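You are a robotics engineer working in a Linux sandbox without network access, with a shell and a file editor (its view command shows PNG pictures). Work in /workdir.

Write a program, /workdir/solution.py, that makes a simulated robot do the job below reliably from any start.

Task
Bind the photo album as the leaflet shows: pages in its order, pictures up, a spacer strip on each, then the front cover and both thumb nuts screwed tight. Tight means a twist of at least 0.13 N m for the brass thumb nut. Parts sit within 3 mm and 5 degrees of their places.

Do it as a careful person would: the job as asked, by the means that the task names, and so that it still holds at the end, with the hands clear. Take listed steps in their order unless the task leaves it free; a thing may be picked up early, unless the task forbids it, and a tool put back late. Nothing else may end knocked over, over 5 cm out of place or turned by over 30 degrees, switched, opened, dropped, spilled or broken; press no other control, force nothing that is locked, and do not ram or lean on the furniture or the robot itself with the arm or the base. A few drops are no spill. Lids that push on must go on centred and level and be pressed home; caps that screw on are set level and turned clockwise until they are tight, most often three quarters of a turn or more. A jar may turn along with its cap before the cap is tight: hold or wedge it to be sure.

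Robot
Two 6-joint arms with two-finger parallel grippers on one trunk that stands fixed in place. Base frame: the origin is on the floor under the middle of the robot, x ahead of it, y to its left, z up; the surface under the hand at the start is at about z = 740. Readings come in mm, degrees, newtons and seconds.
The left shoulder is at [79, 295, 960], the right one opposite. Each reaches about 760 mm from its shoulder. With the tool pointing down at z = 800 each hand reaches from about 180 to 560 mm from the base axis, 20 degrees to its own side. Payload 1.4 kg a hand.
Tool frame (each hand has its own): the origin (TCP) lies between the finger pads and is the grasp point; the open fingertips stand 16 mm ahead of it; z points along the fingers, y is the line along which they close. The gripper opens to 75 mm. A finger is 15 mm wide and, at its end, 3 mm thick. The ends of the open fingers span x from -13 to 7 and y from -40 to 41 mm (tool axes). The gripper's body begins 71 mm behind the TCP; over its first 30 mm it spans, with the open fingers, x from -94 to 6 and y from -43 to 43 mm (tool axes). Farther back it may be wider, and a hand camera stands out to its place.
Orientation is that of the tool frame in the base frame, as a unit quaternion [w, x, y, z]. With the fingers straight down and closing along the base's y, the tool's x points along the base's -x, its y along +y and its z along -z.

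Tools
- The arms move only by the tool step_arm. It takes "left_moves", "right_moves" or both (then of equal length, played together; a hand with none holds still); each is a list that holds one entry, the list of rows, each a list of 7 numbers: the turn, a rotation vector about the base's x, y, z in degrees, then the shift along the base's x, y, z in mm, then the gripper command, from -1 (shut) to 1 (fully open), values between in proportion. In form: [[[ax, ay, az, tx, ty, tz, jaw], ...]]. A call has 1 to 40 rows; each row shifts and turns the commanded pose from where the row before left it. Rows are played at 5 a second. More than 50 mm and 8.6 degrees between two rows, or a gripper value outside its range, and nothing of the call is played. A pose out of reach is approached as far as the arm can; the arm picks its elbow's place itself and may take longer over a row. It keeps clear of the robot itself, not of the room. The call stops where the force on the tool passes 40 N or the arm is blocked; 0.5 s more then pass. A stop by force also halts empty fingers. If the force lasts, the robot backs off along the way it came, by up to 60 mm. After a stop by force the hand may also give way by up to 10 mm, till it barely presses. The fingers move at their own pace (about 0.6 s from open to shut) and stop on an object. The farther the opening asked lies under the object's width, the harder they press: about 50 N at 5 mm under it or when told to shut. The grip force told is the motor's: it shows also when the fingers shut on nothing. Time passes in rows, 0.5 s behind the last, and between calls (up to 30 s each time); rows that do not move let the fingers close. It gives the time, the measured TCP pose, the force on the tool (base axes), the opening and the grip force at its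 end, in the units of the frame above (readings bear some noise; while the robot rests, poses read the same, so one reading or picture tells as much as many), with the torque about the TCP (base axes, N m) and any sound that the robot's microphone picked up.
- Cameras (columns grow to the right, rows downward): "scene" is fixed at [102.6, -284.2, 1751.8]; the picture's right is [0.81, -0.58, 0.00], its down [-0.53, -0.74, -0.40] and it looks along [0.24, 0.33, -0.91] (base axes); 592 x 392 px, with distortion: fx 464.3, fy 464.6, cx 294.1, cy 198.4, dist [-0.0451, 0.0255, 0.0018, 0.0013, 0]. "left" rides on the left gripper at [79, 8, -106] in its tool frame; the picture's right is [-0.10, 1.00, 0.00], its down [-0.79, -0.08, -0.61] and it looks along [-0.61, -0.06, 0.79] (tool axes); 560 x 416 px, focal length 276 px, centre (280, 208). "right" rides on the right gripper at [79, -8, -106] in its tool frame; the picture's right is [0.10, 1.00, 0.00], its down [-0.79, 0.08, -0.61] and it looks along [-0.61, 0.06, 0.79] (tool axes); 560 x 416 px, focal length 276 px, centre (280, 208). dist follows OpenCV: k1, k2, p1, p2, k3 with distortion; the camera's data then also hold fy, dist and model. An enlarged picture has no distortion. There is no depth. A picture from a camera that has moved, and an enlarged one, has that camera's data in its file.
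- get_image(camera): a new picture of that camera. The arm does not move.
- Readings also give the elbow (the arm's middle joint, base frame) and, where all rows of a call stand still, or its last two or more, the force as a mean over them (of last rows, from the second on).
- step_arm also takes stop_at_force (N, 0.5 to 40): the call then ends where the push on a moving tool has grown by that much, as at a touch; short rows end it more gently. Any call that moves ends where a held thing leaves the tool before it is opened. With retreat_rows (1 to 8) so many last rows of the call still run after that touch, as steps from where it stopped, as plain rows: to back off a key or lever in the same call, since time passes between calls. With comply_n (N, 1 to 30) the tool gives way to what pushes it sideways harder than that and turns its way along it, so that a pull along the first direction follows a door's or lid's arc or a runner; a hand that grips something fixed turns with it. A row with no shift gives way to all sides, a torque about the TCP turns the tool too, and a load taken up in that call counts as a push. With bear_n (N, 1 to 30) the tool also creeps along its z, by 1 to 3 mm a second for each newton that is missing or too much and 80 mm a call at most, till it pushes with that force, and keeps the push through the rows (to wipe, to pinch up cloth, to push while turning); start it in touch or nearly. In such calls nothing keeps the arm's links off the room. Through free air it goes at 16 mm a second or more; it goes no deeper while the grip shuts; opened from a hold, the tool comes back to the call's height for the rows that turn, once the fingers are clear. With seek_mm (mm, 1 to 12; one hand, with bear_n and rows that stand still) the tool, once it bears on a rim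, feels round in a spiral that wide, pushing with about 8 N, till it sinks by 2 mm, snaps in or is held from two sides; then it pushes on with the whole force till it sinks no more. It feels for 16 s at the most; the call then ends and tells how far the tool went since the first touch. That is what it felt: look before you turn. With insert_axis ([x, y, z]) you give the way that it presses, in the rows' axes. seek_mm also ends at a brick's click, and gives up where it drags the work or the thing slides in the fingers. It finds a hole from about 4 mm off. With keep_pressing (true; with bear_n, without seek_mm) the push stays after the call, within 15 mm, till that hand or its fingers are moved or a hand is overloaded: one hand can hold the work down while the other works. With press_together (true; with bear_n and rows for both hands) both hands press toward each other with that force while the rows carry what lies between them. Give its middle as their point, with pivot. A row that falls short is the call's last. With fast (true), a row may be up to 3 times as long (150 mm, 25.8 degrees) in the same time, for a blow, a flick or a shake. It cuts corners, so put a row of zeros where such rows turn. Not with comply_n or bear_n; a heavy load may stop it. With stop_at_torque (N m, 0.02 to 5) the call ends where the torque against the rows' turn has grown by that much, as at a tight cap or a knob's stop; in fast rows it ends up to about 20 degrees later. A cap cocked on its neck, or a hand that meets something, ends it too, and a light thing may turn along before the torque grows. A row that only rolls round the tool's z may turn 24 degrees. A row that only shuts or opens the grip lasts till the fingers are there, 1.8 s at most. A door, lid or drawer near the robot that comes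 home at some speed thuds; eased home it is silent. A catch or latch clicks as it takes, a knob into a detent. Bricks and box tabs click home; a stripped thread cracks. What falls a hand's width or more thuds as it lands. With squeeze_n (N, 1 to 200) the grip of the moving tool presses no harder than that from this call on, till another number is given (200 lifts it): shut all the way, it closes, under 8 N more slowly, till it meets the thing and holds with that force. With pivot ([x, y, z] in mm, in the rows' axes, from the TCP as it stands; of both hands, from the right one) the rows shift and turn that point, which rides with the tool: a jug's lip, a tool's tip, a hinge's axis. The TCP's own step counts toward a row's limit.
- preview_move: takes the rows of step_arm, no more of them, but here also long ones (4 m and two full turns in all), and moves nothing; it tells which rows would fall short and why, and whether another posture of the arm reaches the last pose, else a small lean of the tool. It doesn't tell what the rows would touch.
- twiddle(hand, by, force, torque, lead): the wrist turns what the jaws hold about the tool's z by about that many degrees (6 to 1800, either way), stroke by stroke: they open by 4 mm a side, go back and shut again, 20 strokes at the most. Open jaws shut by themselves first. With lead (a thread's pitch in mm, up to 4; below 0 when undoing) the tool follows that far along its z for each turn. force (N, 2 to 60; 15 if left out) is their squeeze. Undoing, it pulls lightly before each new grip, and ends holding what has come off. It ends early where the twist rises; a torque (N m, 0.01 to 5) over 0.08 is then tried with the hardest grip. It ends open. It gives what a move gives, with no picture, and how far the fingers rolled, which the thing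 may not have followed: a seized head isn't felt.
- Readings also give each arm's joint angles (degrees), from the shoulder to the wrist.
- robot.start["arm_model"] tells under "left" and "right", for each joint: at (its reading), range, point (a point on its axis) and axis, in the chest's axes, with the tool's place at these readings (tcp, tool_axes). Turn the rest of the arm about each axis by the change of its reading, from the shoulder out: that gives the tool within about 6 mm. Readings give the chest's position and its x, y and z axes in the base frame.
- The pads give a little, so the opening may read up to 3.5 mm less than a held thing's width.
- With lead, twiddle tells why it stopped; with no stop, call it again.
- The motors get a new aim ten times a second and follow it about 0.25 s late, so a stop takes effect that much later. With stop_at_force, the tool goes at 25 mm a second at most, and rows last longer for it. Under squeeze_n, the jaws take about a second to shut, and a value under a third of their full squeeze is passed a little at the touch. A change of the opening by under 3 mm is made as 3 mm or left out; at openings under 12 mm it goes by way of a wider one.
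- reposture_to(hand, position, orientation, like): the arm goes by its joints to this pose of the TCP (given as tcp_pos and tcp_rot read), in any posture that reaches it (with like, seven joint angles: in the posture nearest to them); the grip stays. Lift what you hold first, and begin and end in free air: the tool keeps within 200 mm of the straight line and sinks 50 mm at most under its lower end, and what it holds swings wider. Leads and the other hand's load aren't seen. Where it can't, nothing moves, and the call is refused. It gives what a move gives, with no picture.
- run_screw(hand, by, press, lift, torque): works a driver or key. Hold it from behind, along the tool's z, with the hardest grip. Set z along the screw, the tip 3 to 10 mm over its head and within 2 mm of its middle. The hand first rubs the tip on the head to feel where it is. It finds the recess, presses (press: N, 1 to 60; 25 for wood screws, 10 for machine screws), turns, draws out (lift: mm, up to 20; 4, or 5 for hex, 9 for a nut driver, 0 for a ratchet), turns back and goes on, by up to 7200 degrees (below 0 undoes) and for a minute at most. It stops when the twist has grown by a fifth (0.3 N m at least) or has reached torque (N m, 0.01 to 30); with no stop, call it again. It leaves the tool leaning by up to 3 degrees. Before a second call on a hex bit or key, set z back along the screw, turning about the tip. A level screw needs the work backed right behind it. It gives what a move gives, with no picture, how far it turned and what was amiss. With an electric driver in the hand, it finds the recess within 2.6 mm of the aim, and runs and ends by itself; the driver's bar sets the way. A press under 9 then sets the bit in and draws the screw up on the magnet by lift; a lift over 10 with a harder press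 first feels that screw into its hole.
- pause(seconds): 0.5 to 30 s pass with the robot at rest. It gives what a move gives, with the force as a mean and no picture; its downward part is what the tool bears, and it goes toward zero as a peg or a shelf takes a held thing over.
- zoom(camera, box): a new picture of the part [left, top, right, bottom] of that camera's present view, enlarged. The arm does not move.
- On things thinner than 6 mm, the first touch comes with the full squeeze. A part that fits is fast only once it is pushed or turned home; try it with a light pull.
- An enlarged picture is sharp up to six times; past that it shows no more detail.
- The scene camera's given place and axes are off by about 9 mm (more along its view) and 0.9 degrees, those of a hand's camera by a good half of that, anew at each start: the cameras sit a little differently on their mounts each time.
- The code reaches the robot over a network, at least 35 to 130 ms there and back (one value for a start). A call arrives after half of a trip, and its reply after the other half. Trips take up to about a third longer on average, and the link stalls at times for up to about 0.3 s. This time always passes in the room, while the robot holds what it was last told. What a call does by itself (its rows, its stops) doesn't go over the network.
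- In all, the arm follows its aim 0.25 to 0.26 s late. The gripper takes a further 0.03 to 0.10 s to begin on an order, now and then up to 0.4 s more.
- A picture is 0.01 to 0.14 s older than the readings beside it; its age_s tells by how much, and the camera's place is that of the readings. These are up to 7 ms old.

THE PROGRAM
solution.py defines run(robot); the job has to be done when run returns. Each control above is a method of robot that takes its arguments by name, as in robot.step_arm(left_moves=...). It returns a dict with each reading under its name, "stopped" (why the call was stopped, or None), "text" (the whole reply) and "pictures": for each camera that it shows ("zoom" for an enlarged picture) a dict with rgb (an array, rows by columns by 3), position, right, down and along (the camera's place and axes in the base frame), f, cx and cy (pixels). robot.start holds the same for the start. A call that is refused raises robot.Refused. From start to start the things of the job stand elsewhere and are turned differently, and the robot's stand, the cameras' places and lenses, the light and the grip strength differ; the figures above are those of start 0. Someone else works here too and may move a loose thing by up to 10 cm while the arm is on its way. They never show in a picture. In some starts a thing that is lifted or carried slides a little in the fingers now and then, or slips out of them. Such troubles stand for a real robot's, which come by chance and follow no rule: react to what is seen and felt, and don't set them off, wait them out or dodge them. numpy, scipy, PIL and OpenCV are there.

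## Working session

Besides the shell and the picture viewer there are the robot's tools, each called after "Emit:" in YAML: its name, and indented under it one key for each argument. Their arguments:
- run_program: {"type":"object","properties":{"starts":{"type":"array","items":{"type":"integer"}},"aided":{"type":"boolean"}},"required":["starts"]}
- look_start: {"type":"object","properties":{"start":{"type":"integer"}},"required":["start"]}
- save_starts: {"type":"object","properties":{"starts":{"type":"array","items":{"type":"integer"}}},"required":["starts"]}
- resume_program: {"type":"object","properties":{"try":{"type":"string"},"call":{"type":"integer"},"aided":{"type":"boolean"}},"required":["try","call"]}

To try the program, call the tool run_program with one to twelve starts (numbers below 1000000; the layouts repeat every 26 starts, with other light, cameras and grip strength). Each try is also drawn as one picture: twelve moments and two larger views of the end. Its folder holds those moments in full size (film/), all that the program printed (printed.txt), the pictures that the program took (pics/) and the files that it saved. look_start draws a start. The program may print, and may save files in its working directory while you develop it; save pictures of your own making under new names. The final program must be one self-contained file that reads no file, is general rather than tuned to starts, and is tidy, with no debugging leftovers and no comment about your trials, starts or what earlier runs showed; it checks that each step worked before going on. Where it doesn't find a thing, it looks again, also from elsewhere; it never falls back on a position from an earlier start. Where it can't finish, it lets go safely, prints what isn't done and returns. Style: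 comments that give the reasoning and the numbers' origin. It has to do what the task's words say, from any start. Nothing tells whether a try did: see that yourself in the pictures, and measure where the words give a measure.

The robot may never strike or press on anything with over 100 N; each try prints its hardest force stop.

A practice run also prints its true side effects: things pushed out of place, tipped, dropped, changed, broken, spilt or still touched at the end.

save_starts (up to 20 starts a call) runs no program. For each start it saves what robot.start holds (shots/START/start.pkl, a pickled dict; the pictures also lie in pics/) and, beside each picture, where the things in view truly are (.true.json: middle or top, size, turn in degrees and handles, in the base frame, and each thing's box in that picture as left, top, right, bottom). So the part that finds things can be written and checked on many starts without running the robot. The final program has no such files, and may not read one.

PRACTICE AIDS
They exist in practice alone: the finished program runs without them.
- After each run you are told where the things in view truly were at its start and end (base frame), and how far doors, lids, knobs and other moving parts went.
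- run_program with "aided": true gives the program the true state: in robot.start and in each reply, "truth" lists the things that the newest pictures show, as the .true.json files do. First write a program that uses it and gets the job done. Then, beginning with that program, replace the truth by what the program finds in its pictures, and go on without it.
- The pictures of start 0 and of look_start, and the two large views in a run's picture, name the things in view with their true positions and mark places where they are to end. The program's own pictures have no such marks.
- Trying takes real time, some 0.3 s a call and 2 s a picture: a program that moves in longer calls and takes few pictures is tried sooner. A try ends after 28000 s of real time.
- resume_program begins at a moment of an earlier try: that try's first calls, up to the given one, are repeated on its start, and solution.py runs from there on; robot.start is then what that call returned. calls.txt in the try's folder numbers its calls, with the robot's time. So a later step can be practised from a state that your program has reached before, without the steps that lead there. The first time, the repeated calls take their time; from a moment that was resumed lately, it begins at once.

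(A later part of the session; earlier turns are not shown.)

```bash
cd /workdir; cat src/f_rig.py src/g_survey.py
```

```text
# ---------------------------------------------------------------- looking and moving

LEVERS = np.array([8, 8, 6, 4, 3, 2])       # about how many mm a degree of each joint moves the hand
CREEP = 1.5     # mm a row at which the soft joints no longer overshoot
BERTH = 30      # mm: at about this distance the robot holds one arm off the other

# Where the hands have no business: the table, the leaflet's place behind the board, and
# what stands on the table beside the board.
KEEP_OUT = (Body("surroundings", np.eye(4)).box((-900, 900), (-900, 900), (0, TABLE_Z))
            .box((190, 900), (-900, 900), (0, 900)).box((250, 900), (-900, 900), (0, 1500))
            .box((-900, 900), (-900, -450), (0, 840)).box((-900, 900), (360, 900), (0, 800)))


class Trouble(Exception):
    """A step cannot go on as planned."""


class Lost(Trouble):
    """A part is not where it was, on the table or in the hand."""


class Path:
    """Rows for one arm, built from postures."""

    def __init__(self, arm):
        self.arm, self.rows = arm, []
        self.aim, self.heading, self.command, self.jaw = arm.aim, arm.heading, arm.command, arm.jaw

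    def row(self, command):
        step = gap(command, self.command)
        parts = int(max(norm(step[:3]) / 49, norm(step[3:]) / 8.5)) + 1     # a row's limits
        # The robot keeps 0.1 mm and 0.01 degrees of a row; the rest goes into the next one.
        way, spin = (step[:3] / parts).round(1), (step[3:] / parts).round(2)
        self.rows += [[*spin.tolist(), *way.tolist(), self.jaw / 37.5 - 1]] * parts
        self.command = pose(self.command[:3, 3] + parts * way, turn(*parts * spin) @ self.command)

    def to(self, q, pace=35, heading=None):
        """Go by the joints, `pace` mm a row, each joint commanded ahead by its friction."""
        change = q - self.aim
        if heading is None:
            heading = np.where(abs(change) > 0.1, np.sign(change), self.heading)
        count = int(max(norm(change * LEVERS) / pace, norm(change) / 7.5)) + 1
        for command in self.arm.order(np.linspace(self.aim, q, count + 1)[1:], heading):
            self.row(command)
        self.aim, self.heading = q, heading
        return self

    def line(self, T, pace=15, heading=None):
        """Take the tool to the pose T along a straight line."""
        start = self.arm.tool(self.aim)
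        way = gap(T, start)
        for part in np.linspace(0, 1, int(norm(way) / 12) + 2)[1:]:
            step = pose(start[:3, 3] + part * way[:3], turn(*part * way[3:]) @ start)
            self.to(self.arm.solve(step, self.aim)[0], pace, heading)
        return self

    def along(self, way, pace=15, heading=None):
        return self.line(pose(way) @ self.arm.tool(self.aim), pace, heading)

    def run_up(self, q, way):
        """Come to q with every joint already moving as it will to go on by `way`.

        Friction and the gears' play then lie on the same side each time, so the hand lands
        within half a millimetre of its last landing and goes on without a sideways jump.
        """
        change = q - self.arm.solve(pose(-np.asarray(way)) @ self.arm.tool(q), q)[0]
        heading = np.where(change > -0.15, 1, -1)
        back = q - heading * np.maximum(abs(change), 0.5 + 2 * FRICTION)
        return self.to(back, 15).rest(1).to((back + q) / 2, 4, heading).to(q, CREEP, heading).rest(1)

    def grip(self, opening):
        self.jaw = float(opening)
        return self.rest(1)

    def rest(self, rows):
        for _ in range(rows):
            self.row(self.command)
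        return self


class Rig:
    """The robot with what it knows of the table."""

    def __init__(self, robot):
        self.robot = robot
        self.left, self.right = self.arms = [Arm(robot.start, side) for side in ("left", "right")]
        self.board, self.album = make_board(), make_album()
        self.scene = [self.board, self.album]
        self.trunk = make_trunk()
        self.taught = False         # whether the arms' models have been fitted from all sides
        self.rng = np.random.default_rng(0)

    def other(self, arm):
        return self.left if arm is self.right else self.right

    def in_view(self):
        """All that can hide something; a thing in a hand is put where that hand has it."""
        loads = [arm.load for arm in self.arms if arm.load is not None]
        return self.scene + loads

    # -------- pictures

    def shoot(self, arm, view, points=None, other_view=None):
        """A picture from a hand's camera, enlarged round the points, with the robot blanked out."""
        if points is None:
            data = self.robot.get_image(camera=arm.side)["pictures"][arm.side]
        else:
            whole = Picture(arm.lens, view)
            u = np.clip(whole.project(points), 0, whole.size)
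            # Past 4 pixels to the mm a picture shows rounded edges that the models lack.
            least = max(1 / 6, whole.f / (4 * norm(points.mean(0) - view.T[:3, 3])))
            half = whole.size / 2 * np.clip((np.ptp(u, axis=0) / whole.size).max(), least, 1)
            middle = np.clip((u.min(0) + u.max(0)) / 2, half, whole.size - half)
            box = [float(edge) for edge in (*(middle - half), *(middle + half))]
            data = self.robot.zoom(camera=arm.side, box=box)["pictures"]["zoom"]
        picture, other = Picture(data, view), self.other(arm)
        for each, own in ((arm, view), (other, other_view)):
            tool = each.tool() if own is None else own.T @ inv(each.mount)
            margin = 6 if each.tip_pixels is None else 3 if own is None else 1
            picture.hide([apply(tool, X) for X in hand_shape(each.opening)], margin)
        cube = corners(*[(-0.7, 0.7)] * 3)
        picture.hide([middle + r * cube for middle, r in zip(*other.balls(other.posture)) if r > 20], 0)
        return picture

    def place_camera(self, picture, known):
        """Fit a wide picture's view to the board: from where it is expected, else by the back cover."""
        view, expected = picture.view, picture.view.T
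        guesses = itertools.chain([(expected, (3, 3, 3, 0.7, 0.7, 0.7), None)] * known,
                                  ((inv(board) @ expected, (4, 4, 12, 3, 3, 2), shift(z=JIG_Z))
                                   for board in list(guess_boards(picture))),
                                  [(expected, (8, 8, 8, 3, 3, 3), None)])
        best = 0.62, expected       # true fits find 80 % of the edges or more, false ones about half
        for view.T, spread, pivot in guesses:
            share = fit([picture], [self.board, self.album], [Freedom(view, spread, pivot)], self.in_view())[0]
            if share > best[0]:
                best = share, view.T
            if share > 0.8:
                break
        view.T = best[1]
        return view.T is not expected

    def fix(self, arm):
        """Find a hand's true place from a wide picture of the board, and return the picture."""
        expected = arm.tool() @ arm.mount
        picture = self.shoot(arm, View(expected))
        known = len(arm.fixes) > 2
        if arm.opening > 74.5:
            arm.light = arm.light + picture.rgb.max(-1).astype(np.float32)
            arm.tip_pixels = find_fingertips(arm) if known else None
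        if self.place_camera(picture, known):
            # A taught arm errs by under 6 mm and 0.7 degrees; more means that the board has slid.
            miss = gap(picture.view.T, expected)
            if self.taught and (norm(miss[:2]) > 6 or abs(miss[5]) > 0.7):
                note("! board slid", miss)
                change = level_motion(picture.view.T, expected)
                self.trunk.T = change @ self.trunk.T
                for each in self.arms:
                    each.restand(change)
            arm.learn(picture.view.T)
        return picture

    # -------- room to move

    def room(self, arm, q, ignore=(), opening=None, others=None):
        """The least distance from the arm at the postures q to anything else."""
        return self.gaps(arm, q, ignore, opening, others).min(1)

    def gaps(self, arm, q, ignore=(), opening=None, others=None):
        """Likewise for each of the arm's balls; `others` are postures of the other arm."""
        middles, radii = arm.balls(np.atleast_2d(q), opening)
        X, r = middles.reshape(-1, 3), np.tile(radii, len(middles))
        least = np.full(len(X), 60.0)
        for body in [KEEP_OUT, self.trunk] + [b for b in self.scene if b not in ignore]:
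            spans, Y = np.array(body.spans()), apply(inv(body.T), X)
            near = norm(Y - np.clip(Y, spans.min((0, 1)), spans.max((0, 1)))) - r < least
            least[near] = np.minimum(least[near], body.distance(X[near]) - r[near])
        other = self.other(arm)
        for posture in [other.posture] if others is None else others:
            Y, s = other.balls(posture)
            least = np.minimum(least, (cdist(X, Y) - s).min(1) - r - BERTH)
        shoulder = norm(middles - apply(arm.base, arm.points[1])) - radii - 65
        return np.minimum(least.reshape(len(middles), -1), np.where(radii < 50, shoulder, np.inf))

    def route(self, arm, goal, margin):
        """Postures that lead to the goal: straight if that is free, else by one or two more."""
        def leeway(q):      # of the arm and of its load, which may have slid 25 mm in the fingers
            own, load = np.split(self.gaps(arm, q), [ARM_BALLS], 1)
            return np.c_[own.min(1), load.min(1, initial=np.inf) - 25]

        def length(a, b):
            return norm((a - b) * LEVERS)

        def free(a, b):
            q = np.linspace(a, b, int(length(a, b) / 15) + 2)
            # Close to its ends a way need not have more room than they have.
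            needed = np.minimum(margin, (tight - (1, 4) + 0.05 * length(q[:, None], ends)[..., None]).min(1))
            return all((leeway(q[k::3]) >= needed[k::3]).all() for k in range(min(3, len(q))))

        ends = np.array([arm.aim, goal])
        tight = leeway(ends)
        if free(*ends):
            return [goal]
        rng = self.rng
        for _ in range(4):
            seeds = ends[0] + np.clip(rng.uniform(-0.3, 1.3, (150, 1)), 0, 1) * (ends[1] - ends[0])
            tools = arm.tool(seeds)
            for T in tools:
                T[:3, :3] = (turn(*rng.normal(0, 14, 3)) @ T)[:3, :3]
                T[:3, 3] += rng.uniform((-110, -50, 0), (20, 50, 200))
            q, reach = arm.solve(tools, seeds)
            q = q[reach > 3]
            q = q[leeway(q).min(1) > margin + 5]
            q = q[np.argsort(length(q[:, None], ends).sum(1))[:50]]
            first, last = ([via for via in q if free(end, via)] for end in ends)
            pairs = sorted(itertools.product(first, last),
                           key=lambda p: length(ends[0], p[0]) + length(*p) + length(p[1], goal))
            for a, b in pairs[:100]:
                if free(a, b):
                    return [a, b, goal]
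        raise Trouble(f"no free way for the {arm.side} arm")

    def viewpoint(self, arm, points, direction, distance, others=None, margin=25):
        """A posture whose camera has the points in clear view from about that direction."""
        rng, count, target = self.rng, 2000, points.mean(0)
        lens = Picture(arm.lens, View(np.eye(4)))
        back = unit(unit(direction) + rng.normal(0, 0.3, (count, 3)) * rng.uniform(0, 1, (count, 1)))
        far = distance * rng.uniform(1, 1.4, count)
        # The fingers fill the picture from row 160 down, so the target goes above them.
        ahead = lens.rays(rng.uniform((130, 55), (430, 125), (count, 2)))
        cameras = np.tile(np.eye(4), (count, 1, 1))
        cameras[:, :3, :3] = triad(-back, rng.normal(size=(count, 3))) @ np.swapaxes(triad(ahead, (1, 0, 0)), 1, 2)
        cameras[:, :3, 3] = target + far[:, None] * back
        x = (points - cameras[:, None, :3, 3]) @ cameras[:, :3, :3]
        u = lens.f * x[..., :2] / x[..., 2:] + lens.centre
        unseen = ((u < 12) | (u > (548, 160))).any(-1)
        other = self.other(arm)
        middles, radii = other.balls(other.posture if others is None else others[0])
        sight = unit(cameras[:, None, :3, 3] - points)
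        for middle, r in zip(middles[radii > 6], radii[radii > 6]):
            depth = np.maximum(0, (sight * (middle - points)).sum(-1))
            unseen |= norm(middle - points) ** 2 - depth ** 2 < r * r
        q, reach = arm.solve(cameras @ inv(arm.mount))
        too_flat = np.maximum(0, 0.85 * unit(direction)[2] - back[:, 2])     # flat parts show edge on
        cost = (3 * unseen.mean(1) + 2 * norm(back - unit(direction)) + 6 * too_flat + far / distance
                + norm((q - arm.aim) * LEVERS) / 2000)
        order = [k for k in np.argsort(cost) if reach[k] > 3]
        for batch in np.array_split(order, len(order) // 40 + 1) if order else ():
            roomy = self.room(arm, q[batch], opening=75, others=others and others + [other.posture]) > margin
            if roomy.any():
                return q[batch[roomy.argmax()]]
        raise Trouble(f"no place for the {arm.side} camera to look from")

    # -------- moves

    def play(self, path, **options):
        """Play a path's rows. Returns why the robot stopped or fell short, or None."""
        arm = path.arm
        for first in range(0, len(path.rows), 40):
            rows = path.rows[first:first + 40]
            reply = self.robot.step_arm(**{arm.side + "_moves": [rows]}, **options)
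            self.take(reply)
            if reply["stopped"] or "out of reach" in reply["text"]:
                note("! short", [line for line in reply["text"].splitlines() if "row" in line])
                # Either way the robot's next rows count from where the hand has got to.
                arm.command, arm.aim, arm.jaw = arm.reading, arm.posture, 37.5 * (rows[-1][6] + 1)
                return reply["stopped"] or "it cannot go as far"
        arm.command, arm.aim, arm.heading, arm.jaw = path.command, path.aim, path.heading, path.jaw
        return None

    def take(self, reply):
        for arm in self.arms:
            arm.read(reply)
            if arm.load is not None:
                arm.load.T = arm.tool() @ arm.load_in_hand

    def do(self, path, **options):
        arm, stopped = path.arm, self.play(path, **options)
        if arm.load is not None and arm.opening < 0.4 * arm.load.width:
            raise Lost(f"the {arm.load.name} has left the fingers")
        if stopped:
            raise Trouble(f"the {arm.side} arm stopped: {stopped}")

    def insist(self, arm, deeds):
        """Try one way after another to do something; after a mishap the hand is raised first."""
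        for deed in deeds[:-1]:
            try:
                return deed()
            except Lost:
                raise
            except Trouble as why:
                print(f"Trying again, as {why}.")
                self.play(Path(arm).along((0, 0, 25), 5))
        return deeds[-1]()

    def reach(self, arm, T, seed=None):
        q, spare = arm.solve(T, seed)
        if np.min(spare) < 0:
            raise Trouble(f"a place is out of the {arm.side} arm's reach")
        return q

    def rest_posture(self, arm, place=(260, 450, 1040)):
        """High up on the arm's own side, fingers down."""
        side = 1 if arm is self.left else -1
        return arm.solve(arm.stand @ pose(np.multiply(place, (1, side, 1)), DOWN))[0]

    def park(self, arm):
        def go():
            path = Path(arm)
            for q in self.route(arm, self.rest_posture(arm), 15):
                path.to(q, 50)
            self.do(path.rest(2))

        self.insist(arm, [go] * 3)

    def with_room(self, arm, plan):
        """Make a plan for an arm; where there is none, have the other arm step aside first."""
        try:
            return plan()
        except Trouble:
            self.park(self.other(arm))
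            return plan()

    def travel(self, arm, goal, margin=15, way=None):
        """Go to a posture through free air; with `way`, end in a run-up for going on so."""
        before = goal if way is None else arm.solve(pose(-np.asarray(way)) @ arm.tool(goal), goal)[0]
        if self.room(arm, goal)[0] < min(margin, self.room(arm, goal, others=[])[0]):
            self.park(self.other(arm))
        path = Path(arm)
        for q in self.with_room(arm, lambda: self.route(arm, before, margin)):
            path.to(q, 35 if arm.load else 50)
        self.do(path.rest(2) if way is None else path.run_up(goal, way))
        if way is not None:
            lag = np.clip(arm.posture - goal, -1, 1)
            arm.droop, arm.aim = arm.droop + lag, goal + lag

    def look(self, arm, points, direction, distance, others=None, margin=25):
        """Take an empty hand to where it sees the points, and return its wide picture."""
        def go():
            goal = self.with_room(arm, lambda: self.viewpoint(arm, points, direction, distance, others, margin))
            self.travel(arm, goal, margin - 8)
            # A joint that is commanded ahead creeps on, so the lead is taken off for a steady view.
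            self.do(Path(arm).to(arm.posture, heading=np.zeros(6)).grip(75).rest(2))

        self.insist(arm, [go] * 3)
        return self.fix(arm)


# ---------------------------------------------------------------- taking stock

JIG = corners((-60, 60), (-80, 80), [JIG_Z])
RACKS = corners((-150, 90), (-335, -195), [850])
TRAY = corners((-165, 70), (70, 270), [RAIL_Z])             # strips and nuts
BOARD = corners((-260, 200), (-430, 400), [MAT_Z])          # with the table round it
BEHIND = corners((200, 350), (-300, 300), (750, 1010))      # where the leaflet stands

# Views from unlike sides teach the arms' models and show all the parts.
TOURS = dict(left=((JIG, (-0.5, 0.4, 1)), (TRAY, (-0.6, 0, 1)), (JIG, (0, 0.8, 1)),
                   (TRAY, (-0.2, -0.3, 1)), (JIG, (-1, 0.2, 0.8)), (TRAY, (-0.2, 0.3, 1))),
             right=((JIG, (-0.4, -0.5, 1)), (JIG, (-1, -0.3, 0.9)), (JIG, (0.2, -0.6, 1)),
                    (RACKS, (-0.3, 0.5, 1)), (RACKS, (-0.6, 0, 1)), (RACKS, (-0.2, -0.5, 1))))
IN_RACK = (2, 0.3, 0.3, 2, 0.5, 0.2)        # how a sheet may stand off in its slot


def around(part, margin):
    """The corners of a box round a part."""
    low, high = part.spans()[0]
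    return apply(part.T, corners(*zip(low - margin, high + margin)))


class Survey(Rig):
    def __init__(self, robot):
        super().__init__(robot)
        self.sheets, self.spacers, self.nuts = {}, [], []

    def find_board(self):
        """Look for the board from high up, where nothing on the table can be in the way."""
        arm = self.left
        self.do(Path(self.right).to(self.rest_posture(self.right)))
        for y, z, lean in ((140, 1080, 20), (40, 1060, 20), (280, 1100, 26), (140, 1060, 32), (140, 1040, 10)):
            self.do(Path(arm).to(self.reach(arm, shift(330, y, z) @ turn(z=-20) @ turn(y=-lean) @ DOWN)).rest(3))
            told = arm.tool() @ arm.mount
            picture = self.shoot(arm, View(told))
            if self.place_camera(picture, False):
                arm.stand = level_motion(picture.view.T, told)
                return arm.learn(picture.view.T)
        raise Trouble("the board with the back cover is not to be seen")

    def take_stock(self):
        unnamed = [make_sheet("pink", shift(x, y, 762) @ turn(x=-91.5) @ shift(z=-1)) for x, y in SLOTS]
        self.scene += unnamed
        self.find_board()
        pictures = []
        for arm in self.arms:
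            for points, direction in TOURS[arm.side]:
                if not self.right.fixes:
                    self.trunk.T = self.right.stand = self.left.base
                    self.right.update()
                # An arm keeps a wide berth till its model has been taught.
                pictures.append(self.look(arm, points, direction, 300, margin=35 if len(arm.fixes) > 2 else 55))
                if points is TRAY:
                    self.spacers += self.spot(arm, pictures[-1], make_spacer, [RAIL_Z], 5 - len(self.spacers))
                    self.nuts += self.spot(arm, pictures[-1], make_nut, [MAT_Z], 2 - len(self.nuts))
        self.name_sheets(unnamed, pictures)
        self.taught = True

    def spot(self, arm, wide, make, levels, count):
        """Add to the scene up to `count` parts of a kind that a hand sees lying at such heights."""
        mat = self.tone_at([wide], corners(range(-175, 120, 12), range(-370, 285, 12), [MAT_Z]))
        light = 0 if mat is None else mat - tone(COLOURS["mat"])
        found = []
        for level in levels if count > 0 else ():
            for T in guess_places(wide, make(np.eye(4)), level, BOARD, self.in_view(), light):
                part = make(T)
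                settle(part, self.scene)
                if abs(part.T[2, 3] - level) > 7:       # nothing there to lie on: a shaded wall
                    continue
                if fit([wide], [part], [Freedom(part, (2, 2, 0.3, 0.3, 0.3, 2))], self.in_view())[0] < 0.35:
                    continue
                close = self.shoot(arm, wide.view, around(part, 10))
                share = fit([close], [part], [Freedom(part, (1, 1, 0.3, 0.3, 0.3, 1))], self.in_view())[0]
                note("spot", part.name, part.T[:3, 3], round(heading_of(part.T)), round(share, 2))
                if share > 0.6:
                    found.append(part)
                    self.scene.append(part)
                    if len(found) == count:
                        return found
        return found

    def tone_at(self, pictures, points):
        """The typical tone that the pictures have at these points where nothing hides them."""
        found = []
        for picture in pictures:
            eye, u = picture.view.T[:3, 3], picture.project(points)
            depth = cast(self.in_view(), eye, unit(points - eye))[0]
            columns, rows = u[picture.shows(u) & (depth > norm(points - eye) - 0.5)].round().astype(int).T
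            found.append(tone(picture.rgb[rows, columns]))
        found = np.vstack(found)
        return np.median(found, 0) if len(found) > 5 else None

    def name_sheets(self, unnamed, pictures):
        """Tell the sheets in the racks apart by the colour of their backs."""
        back = corners(range(-40, 41, 10), range(-130, -60, 10), [0])
        for sheet, direction in itertools.product(unnamed, ((-0.4, -0.6, 1), (0, -0.4, 1), None)):
            if self.tone_at(pictures, apply(sheet.T, back)) is None:
                if direction is None:
                    raise Trouble("the back of a sheet in the racks is not to be seen")
                pictures.append(self.look(self.right, apply(sheet.T, back), direction, 250))
        seen = np.array([self.tone_at(pictures, apply(sheet.T, back)) for sheet in unnamed])
        names = PAGE_COLOURS + ("navy",)
        unlike = cdist(seen[:, 1:], tone([COLOURS[name] for name in names])[:, 1:], "sqeuclidean")
        self.sheets = {names[k]: make_sheet(names[k], unnamed[slot].T)
                       for slot, k in zip(*linear_sum_assignment(unlike))}
        self.scene = [body for body in self.scene if body not in unnamed] + list(self.sheets.values())
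        for sheet in self.sheets.values():
            fit(pictures[:-4:-1], [sheet], [Freedom(sheet, IN_RACK)], self.scene)

    def read_leaflet(self):
        """The pages' colours in the leaflet's order."""
        target = BEHIND
        for arm, side in ((self.left, 0.15), (self.left, 0.35), (self.right, -0.15), (self.right, -0.35)):
            wide = self.look(arm, target, (-1, side, 0.5), 450)
            leaflet = make_leaflet(find_leaflet(wide))
            fit([wide], [leaflet], [Freedom(leaflet, (4, 4, 4, 1, 1, 1))], self.scene, coarse=False)
            target = apply(leaflet.T, corners([0], (-210, 210), (100, 297)))
            order = self.order_in(self.shoot(arm, wide.view, target), leaflet)
            note("leaflet", leaflet.T[:3, 3], round(heading_of(leaflet.T), 1), order)
            if order:
                self.scene.append(leaflet)
                return order
        raise Trouble("the leaflet cannot be read")

    def order_in(self, picture, leaflet):
        """Read the hue of the punched margin in each drawing of a page; None if one is unclear.

        The steps stand five in a row, in cells of 80.4 by 86.2 mm; every second adds a page.
        """
        margin = (0, 185.5, 227) + np.linspace(-1, 1, 9)[:, None] * (0, -4.5, 9)      # in cell 1
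        paper = corners([0], range(-190, -20, 10), [282])                             # beside the title
        patches = [margin - (0, 80.4 * (cell % 5), 86.2 * (cell // 5)) for cell in range(1, 10, 2)]
        tones = [self.tone_at([picture], apply(leaflet.T, X)) for X in patches + [paper]]
        if any(t is None for t in tones):
            return None
        hues = (np.array(tones[:-1]) - tones[-1])[:, 1:]
        unlike = cdist(unit(hues), unit(tone([COLOURS[name] for name in PAGE_COLOURS])[:, 1:]))
        steps, colours = linear_sum_assignment(unlike ** 2)
        if norm(hues).min() < 0.35 or unlike[steps, colours].max() > 0.45:
            return None
        return [PAGE_COLOURS[k] for k in colours]
```

```bash
cd /workdir; cat src/h_take.py src/i_stack.py
```

```text
# ---------------------------------------------------------------- picking up

DESCENT = (0, 0, -12)
NUT_HEADING = -30   # of the hand that sets a nut on: the other one then sees between its fingers
LEANS = range(14, 45, 6)    # a hand reaches farther the more its fingers point away from the robot


# How parts stand from the back cover when their holes meet the tips of the posts.

def on_tips(slope):
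    return shift(z=POST_HEIGHT) @ turn(x=-slope)


def nut_on_tip(x):
    return shift(x, 0, POST_HEIGHT) @ turn(z=NUT_HEADING)


# Poses of the tool from the parts. The fingertips stand 16 mm ahead of the tool's origin.

def sheet_grip(lean):
    """By the faces, 17 mm in from the free end."""
    return shift(-20, -122, 2) @ turn(x=90) @ turn(y=-lean) @ DOWN


def strip_grip(lean, ahead):
    """Across the middle, the strip this far ahead of the tool's origin."""
    return shift(z=1.5) @ turn(y=-lean) @ DOWN @ shift(1, 0, -ahead)


def nut_grip(lean, heading=0):
    """By the upper 8 mm, so that the fingertips stay off the cover when the nut is home."""
    return shift(z=NUT_HEIGHT / 2) @ turn(z=heading) @ turn(y=-lean) @ DOWN @ shift(1.5, 0, -14 - lean / 25)


def in_slot(sheet):
    """A sheet's pose when stood upright in its slot, where it cannot jam, and its way out.

    From the farther racks that way slants toward the robot, so the elbow need not straighten.
    """
    middle = apply(sheet.T, (0, 0, sheet.thickness / 2))
    return pose(middle, turn(x=-90)) @ shift(z=-sheet.thickness / 2), np.array([-16 * (middle[0] > 0), 0, 48])


class Picker(Survey):
    def choose(self, arm, plans, ignore):
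        """The first plan for whose tool poses the arm has ample reach and room, or else the best."""
        q, spare = arm.solve(np.concatenate(list(plans.values())))
        room = self.room(arm, q, ignore, 35, [])
        worst = np.minimum(np.where(spare < 0, -99, spare), room + 4).reshape(len(plans), -1).min(1)
        if worst.max() < 0:
            raise Trouble(f"the {arm.side} hand has no reach or no room for a grip")
        return list(plans)[np.argmax(worst > min(worst.max() - 1, 4))]

    def hover(self, arm, T, way=DESCENT):
        """Go to a tool pose. Returns a picture from there, and how the arm's model errs there."""
        self.travel(arm, self.reach(arm, T), way=way)
        if arm.jaw < 75:
            self.do(Path(arm).grip(75))
        wide = self.fix(arm)
        return wide, arm.tool() @ arm.mount @ inv(wide.view.T)

    def lift(self, arm, part, error, squeeze, way):
        """Shut the fingers on a part and raise it, if their opening shows that it is there."""
        self.do(Path(arm).grip(0).rest(4), squeeze_n=squeeze)
        note("opening", part.name, arm.opening)
        if not 0.5 * part.width < arm.opening < part.width + 5:
            self.do(Path(arm).grip(min(75, arm.opening + 20)).rest(2).along(way))
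            raise Lost(f"the {part.name} is not between the fingers")
        self.scene.remove(part)
        arm.load, arm.load_in_hand, arm.taken_at = part, inv(arm.tool()) @ error @ part.T, arm.tool()
        arm.load_in_lens = inv(arm.mount) @ arm.load_in_hand
        if self.play(Path(arm).along(way, 8)) and arm.tool()[2, 3] < arm.taken_at[2, 3] + 12:
            self.let_go(arm, inv(error) @ arm.taken_at @ arm.load_in_hand)
            self.do(Path(arm).grip(min(75, arm.opening + 25)).rest(2).along(way))
            raise Trouble(f"the {part.name} does not come up")

    def let_go(self, arm, place):
        part, arm.load = arm.load, None
        part.T = place
        self.scene.append(part)

    def plan_sheet(self, sheet):
        """A grip for a sheet, and the least slope at which it can be held to the posts.

        The flatter it is, the better it slides on, but the wrist has to stay above the
        sheets that are still in the racks.
        """
        arm, (upright, out) = self.right, in_slot(sheet)
        plans = [(sheet_grip(lean), slope) for slope in range(16, 35) for lean in (22, 16, 28, 34, 40)]
        poses = [T @ grip for grip, slope in plans for T in
                 (upright, pose(out) @ upright, *(shift(z=z) @ self.album.T @ on_tips(slope) for z in (-4, 25)))]
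        q, spare = arm.solve(np.array(poses))
        good = ((spare > 3) & (self.room(arm, q, [sheet], 30, []) > 3)).reshape(-1, 4).all(1)
        if not good.any():
            raise Trouble(f"there is no way to bring the {sheet.name} to the posts")
        return plans[good.argmax()]

    def take_sheet(self, sheet, grip):
        arm, (upright, out) = self.right, in_slot(sheet)
        wide, error = self.hover(arm, pose(out) @ upright @ grip, -out / 4)
        share = fit([wide], [sheet], [Freedom(sheet, IN_RACK)], self.in_view())[0]
        note("in rack", round(share, 2), gap(sheet.T, upright))
        if share < 0.4:
            raise Trouble(f"the {sheet.name} is not to be seen in its rack")
        sheet.T = in_slot(sheet)[0]
        self.do(Path(arm).grip(38).line(error @ sheet.T @ grip, 7).rest(1))
        self.lift(arm, sheet, error, 30, out)

    def take_lying(self, part, grip, squeeze):
        """Take a strip or nut with the left hand. It may have been moved since it was last seen."""
        arm = self.left
        wide, error = self.hover(arm, shift(z=42) @ part.T @ grip)
        close = self.shoot(arm, wide.view, around(part, 12))
        if fit([close], [part], [Freedom(part, (2, 2, 0.3, 0.3, 0.3, 2 * (not part.rods)))], self.in_view())[0] < 0.55:
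            raise Lost(f"the {part.name} is no longer where it was")
        self.do(Path(arm).grip(42).line(error @ shift(z=3) @ part.T @ grip, 5).rest(1))
        # The pads are narrow and the arm lands 2 mm off, so the last of the way is steered by sight.
        for near_enough in (1.5, 1.5, 1.8, 2.1, 2.4, 2.7, 3):
            view = View(inv(error) @ arm.tool() @ arm.mount)
            close = self.shoot(arm, view, around(part, 8))
            if fit([close], [part], [Freedom(view, (2, 2, 2, 0, 0, 0.2), part.T)], self.in_view())[0] < 0.5:
                self.do(Path(arm).along((0, 0, 40)))
                raise Lost(f"the {part.name} is no longer where it was")
            miss = gap(view.T @ inv(arm.mount), part.T @ grip)[:3]
            error = arm.tool() @ arm.mount @ inv(view.T)
            note("  grip miss", miss, end="")
            if norm(miss) < near_enough:
                break
            self.do(Path(arm).along(-miss, CREEP).rest(1))
        self.lift(arm, part, error, squeeze, (0, 0, 42))

    def take_spacer(self, spacer):
        arm = self.left
        if not -115 < heading_of(spacer.T) < 65:        # the wrist's range; both ends are alike
            spacer.T = spacer.T @ turn(z=180)
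        # On the rails the fingers can reach past the strip; elsewhere they just touch the ground.
        tips = apply(spacer.T, corners((-8, 8), (-20, -12, 12, 20), [-5]))
        raised = all(body.distance(tips).min() > 0 for body in self.scene + [KEEP_OUT])
        places = [shift(z=z) @ T for T in (spacer.T, self.album.T @ shift(z=35)) for z in (3, 40)]
        grips = {lean: strip_grip(lean, 11.5 if raised else 14) for lean in (*range(10, 46, 5), 5, 0)}
        grip = grips[self.choose(arm, {lean: places @ grip for lean, grip in grips.items()}, [spacer, self.album])]
        self.take_lying(spacer, grip, 15)

    def take_nut(self, nut, x):
        arm = self.left
        nut.T = nut.T @ turn(z=-heading_of(nut.T))
        heading, lean = self.choose(arm, {
            (heading, lean): [shift(z=z) @ T @ nut_grip(lean) for z in (0, 35)
                              for T in (nut.T @ turn(z=heading), self.album.T @ nut_on_tip(x))]
            for lean in LEANS for heading in (-30, 0, -60, 30, -90, 60, 90)}, [nut, self.album])
        nut.T = nut.T @ turn(z=heading)
        self.take_lying(nut, nut_grip(lean), 20)

    def search_for(self, make, near, levels):
        """Look for one more strip or nut, first round a place, then all over the board."""
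        near = corners((-70, 70), (-70, 70), [MAT_Z]) + (*near[:2], 0)
        for points, direction in ((near, (-0.2, 0.2, 1)), (TRAY, (-0.5, 0, 1)), (near, (0.2, -0.3, 1)),
                                  (TRAY, (0.1, 0.4, 1)), (JIG, (-0.3, 0, 1)), (JIG, (0.3, 0.3, 1))):
            for part in self.spot(self.left, self.look(self.left, points, direction, 320), make, levels, 1):
                return part
        raise Trouble(f"no further {make(np.eye(4)).name} is to be found")


# ---------------------------------------------------------------- stacking
# The holes leave under a millimetre of play, so while one hand threads a part onto the
# posts, the other one holds its camera to them.

SPINE = np.vstack([corners((-66, 66), (30, 88), (780, 832)),        # the space round the posts
                   corners((-45, -33, 33, 45), (58, 70), [828])])
SLIDE = np.array([3, 0.7, 3, 1, 3, 1])      # how a part may shift between the pads, in tool axes
STEADY = (0.3, 0.3, 0.3, 0.05, 0.05, 0.05)  # a camera that is meant to stand still
SHAKEN = (1, 1, 1, 0.3, 0.3, 0.3)           # and one placed by a wide picture alone
ASIDE = np.array([(0, 0, 0), (-0.4, 0, 0.3), (0.4, 0, 0.3), (0, 0, 0)])     # other sides to watch from


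class Stacker(Picker):
    def __init__(self, robot):
        super().__init__(robot)
        self.stack = []

    def seat(self):
        """Where the next part belongs."""
        return self.album.T @ shift(z=sum(part.thickness for part in self.stack))

    def landmarks(self, play):
        """What a picture of the posts is fitted to, and how that may have shifted."""
        loose = [Freedom(top, (play, play, 0.2, 0.1, 0.1, play)) for top in self.stack[-1:]]
        return ([self.board, self.album] + self.stack[-1:],
                [Freedom([self.album] + self.stack, (play, play, 0, 0, 0, play / 2))] + loose)

    def watch(self, eye, direction, work=None):
        """Take a hand's camera to the posts, clear of the other arm's postures at work."""
        wide = self.look(eye, SPINE, direction, 200 if eye is self.left else 230, work)
        bodies, freedoms = self.landmarks(0.5)
        shares = fit([self.shoot(eye, wide.view, SPINE), wide], bodies,
                     freedoms + [Freedom(wide.view, SHAKEN)], self.in_view())
        note("watch", shares, self.album.T[:3, 3], round(heading_of(self.album.T), 2), (wide.view.T[:3, 3] - SPINE.mean(0)).round())
        return wide.view

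    def see_load(self, arm, view, doubt=1.0):
        """Find the part in a hand from the watching camera; returns whether it was seen well."""
        part, eye, play = arm.load, self.other(arm), STEADY
        for doubt in (doubt, 2 * doubt + 1, 7):
            part.T = arm.tool() @ arm.load_in_hand
            own = View(part.T @ inv(arm.load_in_lens))
            holes = apply(part.T, corners((-45, 45), (-12, 12), (0, 3)))
            side = self.shoot(eye, view, around(part, 22) if part.rods else np.vstack([SPINE, holes]), own)
            bodies, freedoms = self.landmarks(0.2)
            freedoms.append(Freedom(view, play))
            if arm is self.left:
                # This hand's own camera sees its load too (the other one has a sheet edge on).
                # It tells well in which direction the part is, but poorly how far away.
                close = self.shoot(arm, own, around(part, 30 if part.rods else 15))
                held = fit([close], [part], [Freedom(part, doubt * SLIDE / 2, arm.tool())], self.in_view())[0]
                close.ignored = [part]
                sight = pose(part.T[:3, 3], triad(unit((part.T - own.T)[:3, 3]), (0, 0, 1)))
                freedoms = [Freedom([part, own], np.sqrt(doubt) * np.array([2, 2, 2, 0.4, 0.4, 0.4])),
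                            Freedom(own, (3, 0.1, 0.1, 0.3, 0.3, 0.3), sight)] + freedoms
                shares = fit([side, close], [part] + bodies, freedoms, self.in_view())
                shares[0] = min(shares[0], held)
            else:
                freedoms = [Freedom(part, doubt * SLIDE / 2 + (1, 1, 1, 0, 0, 0), arm.tool())] + freedoms
                shares = fit([side], [part] + bodies, freedoms, self.in_view())
            note("     seen", shares, doubt, end="")
            if np.median(shares[1:]) < 0.6:     # the landmarks do not fit: they or the camera have shifted
                view.T, play = self.fix(eye).view.T, SHAKEN
            elif shares[0] > 0.55:
                arm.load_in_hand, arm.load_in_lens = inv(arm.tool()) @ part.T, inv(own.T) @ part.T
                return True
        part.T = arm.tool() @ arm.load_in_hand
        return False

    def offsets(self, part, place):
        """How far a part's holes are from a place on the album, in that place's axes."""
        holes = np.array([[*hole, 0] for hole in part.holes] or [[0, 0, 0]])
        return apply(inv(self.album.T @ place) @ part.T, holes) - holes

    def thread(self, arm, place, direction, depth, push):
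        """Get the held part onto the posts, watched from that direction or, failing that, another."""
        return self.insist(arm, [partial(self.steer, arm, place, direction + aside, depth, push) for aside in ASIDE])

    def steer(self, arm, place, direction, depth, push):
        """Steer the held part to its place on the tips of the posts, and `depth` down on them.

        It comes square to its own face, since that way the holes are widest, and is aimed
        `push` farther than it can go. Only then does a sloping part follow the posts.
        """
        part, eye = arm.load, self.other(arm)
        axes = (self.album.T @ place)[:3, :3]
        up, goal = axes[:, 2], -depth * axes[2]
        # The leaning left hand drifts outward as it sinks, so it aims a little short.
        aim = np.array([-0.35 * (arm is self.left), 0])
        offsets = partial(self.offsets, part, place)

        def above(height):
            return self.album.T @ place @ shift(*aim, height)

        def see(doubt=1.0):
            if not self.see_load(arm, view, doubt):
                raise Trouble(f"the {part.name} is not to be seen well in the hand")

        work = [self.reach(arm, above(height) @ inv(arm.load_in_hand)) for height in (-4, -20 * (arm is self.left), 22)]
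        view = self.watch(eye, direction, work)
        self.travel(arm, work[-1], way=-12 * up)
        see(2)
        note(" in hand", apply(arm.mount @ arm.load_in_lens, (0, 0, part.thickness / 2)), end="")
        held = inv(arm.tool(arm.aim)) @ part.T
        for attempt in range(16):
            self.do(Path(arm).run_up(self.reach(arm, above(5) @ inv(held), arm.aim), -12 * up))
            see()
            # Part of a small miss is chance, so only part of it is corrected.
            miss = gap(inv(above(5)) @ part.T, np.eye(4))
            held = held @ motion(miss * (1 if attempt == 0 or norm(miss[:3]) > 3 else 0.6))
            note(" miss", miss)
            if norm(offsets()[:, :2] - aim).max() > 0.8 + 0.04 * attempt or norm(miss[3:5]) > 2:
                continue
            onto = -offsets().mean(0) * (0, 0, 1) - (0, 0, push)
            onward = goal - offsets().mean(0) * (0, 1, 0)
            self.do(Path(arm).along(axes @ onto, CREEP, arm.heading).along(axes @ onward, CREEP, arm.heading).rest(1))
            for nudge in range(4):
                see()
                upright = offsets() @ axes.T
                note(" down", upright.ravel(), offsets()[:, 1], arm.force)
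                # A part that rests on a tip's chamfer gets 1 mm down at most.
                if upright[:, 2].max() < -2.3 and norm(upright[:, :2]).max() < 1.9:
                    return view
                if nudge == 3 or norm(upright[:, :2]).max() > (1.9 if part.rods else 3):
                    break
                # It rests on a tip: draw it toward the middle.
                toward = np.clip(goal - offsets().mean(0), -1, 1)
                self.do(Path(arm).along(axes @ toward, CREEP, arm.heading).rest(3))
            self.do(Path(arm).along((depth + push + 9) * up, 3))
        raise Trouble(f"the {part.name} does not go onto the posts")

    def lay_sheet(self, sheet, slope):
        arm = self.right
        # At the end of the sheet the wrist gives 7 mm for a newton, hence the long push.
        view = self.thread(arm, on_tips(slope), (0, np.tan(np.radians(slope + 3)), 1), 5, 5)
        self.let_go(arm, self.seat())
        # The lower finger eases the free end down, then draws out from under it.
        tool, path = arm.tool(), Path(arm)
        away = apply(self.seat(), (-20, -152, 12))
        for opening in range(12, 76, 9):
            tips = apply(tool, corners([0], (-opening / 2, opening / 2), [16]))
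            if opening == 12 or tips[:, 2].min() > away[2]:
                tip = tips[tips[:, 2].argmin()]
                path.grip(opening).rest(1)
        ends = np.array([pose(away - tip) @ about(tip, turn(x=-steeper)) @ tool for steeper in range(0, 41, 2)])
        q, spare = arm.solve(ends, arm.aim)
        room = np.where(spare > 0, self.room(arm, q, self.stack + [sheet, self.album, self.board], 75), -99)
        self.play(path.line(ends[np.minimum(room, 10).argmax()], 6).rest(2).along((0, -5, 35)))
        self.bed(sheet, self.left, view)

    def lay_spacer(self, spacer):
        arm, tips = self.left, on_tips(0)
        view = self.thread(arm, tips, (0, -0.9, 1), 4, 1)
        # Off centre, the strip catches on the small step where the thread ends.
        self.do(Path(arm).along((0, 0, -THREAD - 3) - self.offsets(spacer, tips).mean(0), CREEP, arm.heading).rest(1))
        for _ in range(5):
            if not self.see_load(arm, view):
                break
            offsets = self.offsets(spacer, tips)
            # The fingertips reach under the strip and must stay off the page; its photo is 3 mm high.
            fingertips = apply(spacer.T @ inv(arm.mount @ arm.load_in_lens), corners((-6, 5), [0], [16]))
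            drop = fingertips[:, 2].min() - self.seat()[2, 3] - 4.5
            note(" sink", offsets.ravel(), round(drop, 1))
            if offsets[:, 2].max() < -THREAD - 1 or drop < -3.5:
                self.do(Path(arm).along((0, 0, -max(drop, 0)), 3, arm.heading))
                break
            self.do(Path(arm).along((*-2.5 * unit(offsets.mean(0)[:2]), -0.7), CREEP).rest(2))
        self.let_go(arm, self.seat())
        self.play(Path(arm).grip(29).rest(2).along((0, 0, 45)).grip(75))
        self.bed(spacer, self.right, view)

    def height_over_seat(self, part, eye, view):
        """How far the higher hole of a part on the posts is above its place; None if not on them."""
        picture, seat = self.shoot(eye, view, SPINE), self.seat()
        on_step = POST_HEIGHT - THREAD - (seat - self.album.T)[2, 3]
        best = 0.5, None
        for hang, loose in ((0, False), (on_step, False), (6, True), (15, True), (28, True)):
            if loose and best[0] > 0.75:
                break
            part.T = seat @ shift(z=hang) @ turn(x=0.4 * hang * (part.colour != "brown"))
            spread = (0.6, 0.6, 4, 2, 3, 0.6) if loose else (0.6, 0.6, 0.7, 0.4, 0.4, 0.6)
            share = fit([picture], [part], [Freedom(part, spread)], self.in_view())[0]
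            note(part.name, "seated", round(hang), gap(part.T, seat), round(share, 2))
            if share > best[0] + 0.05 * loose and part.T[2, 3] > seat[2, 3] - 3:    # else it is the last of its kind
                best = share, part.T
        part.T = seat if best[1] is None else best[1]
        return None if best[1] is None else self.offsets(part, inv(self.album.T) @ seat)[:, 2].max()

    def bed(self, part, eye, view):
        """See that a part has slid down the posts, and push it home where it hangs on them."""
        for aside in (*ASIDE, *ASIDE):
            height = self.height_over_seat(part, eye, view)
            if height is not None and height < 2.3:
                self.stack.append(part)
                return
            note("! hangs", height)
            if height is not None:
                self.insist(self.left, [partial(self.press_home, part)] * 2)
            eye = self.left
            view = self.watch(eye, (0, 0.9, 1) + aside)
        raise Trouble(f"the {part.name} does not lie in its place on the posts")

    def press_home(self, part):
        """Push a part down the posts with the shut fingers: aimed 3 mm too deep, they press by 2 N.

        In case it rests on the thread's step, they first draw it toward the middle, then every way.
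        """
        arm, seat = self.left, self.seat() @ shift(x=-6, z=part.thickness - 4.5)
        top = shift(z=part.T[2, 3] - self.seat()[2, 3]) @ seat
        places = [seat, shift(z=50) @ seat]
        grip = strip_grip(self.choose(arm, {lean: places @ strip_grip(lean, 17) for lean in LEANS}, self.scene), 17)
        over = self.album.T @ shift(x=-6, z=POST_HEIGHT + 12) @ grip
        _, error = self.hover(arm, over)
        path = Path(arm).grip(0).rest(4).line(error @ top @ grip, 3)
        x, y = -unit(self.offsets(part, np.eye(4)).mean(0)[:2])
        for dx, dy in ((x, y), (0, 0), (-y, x), (y, -x), (0, 0), (-x, -y), (0, 0)):
            path.line(error @ top @ shift(9 * dx, 5 * dy) @ grip, 2)      # the soft wrist takes up most of it
        self.do(path.line(error @ seat @ grip, 3).rest(2).line(error @ over).grip(75))
```

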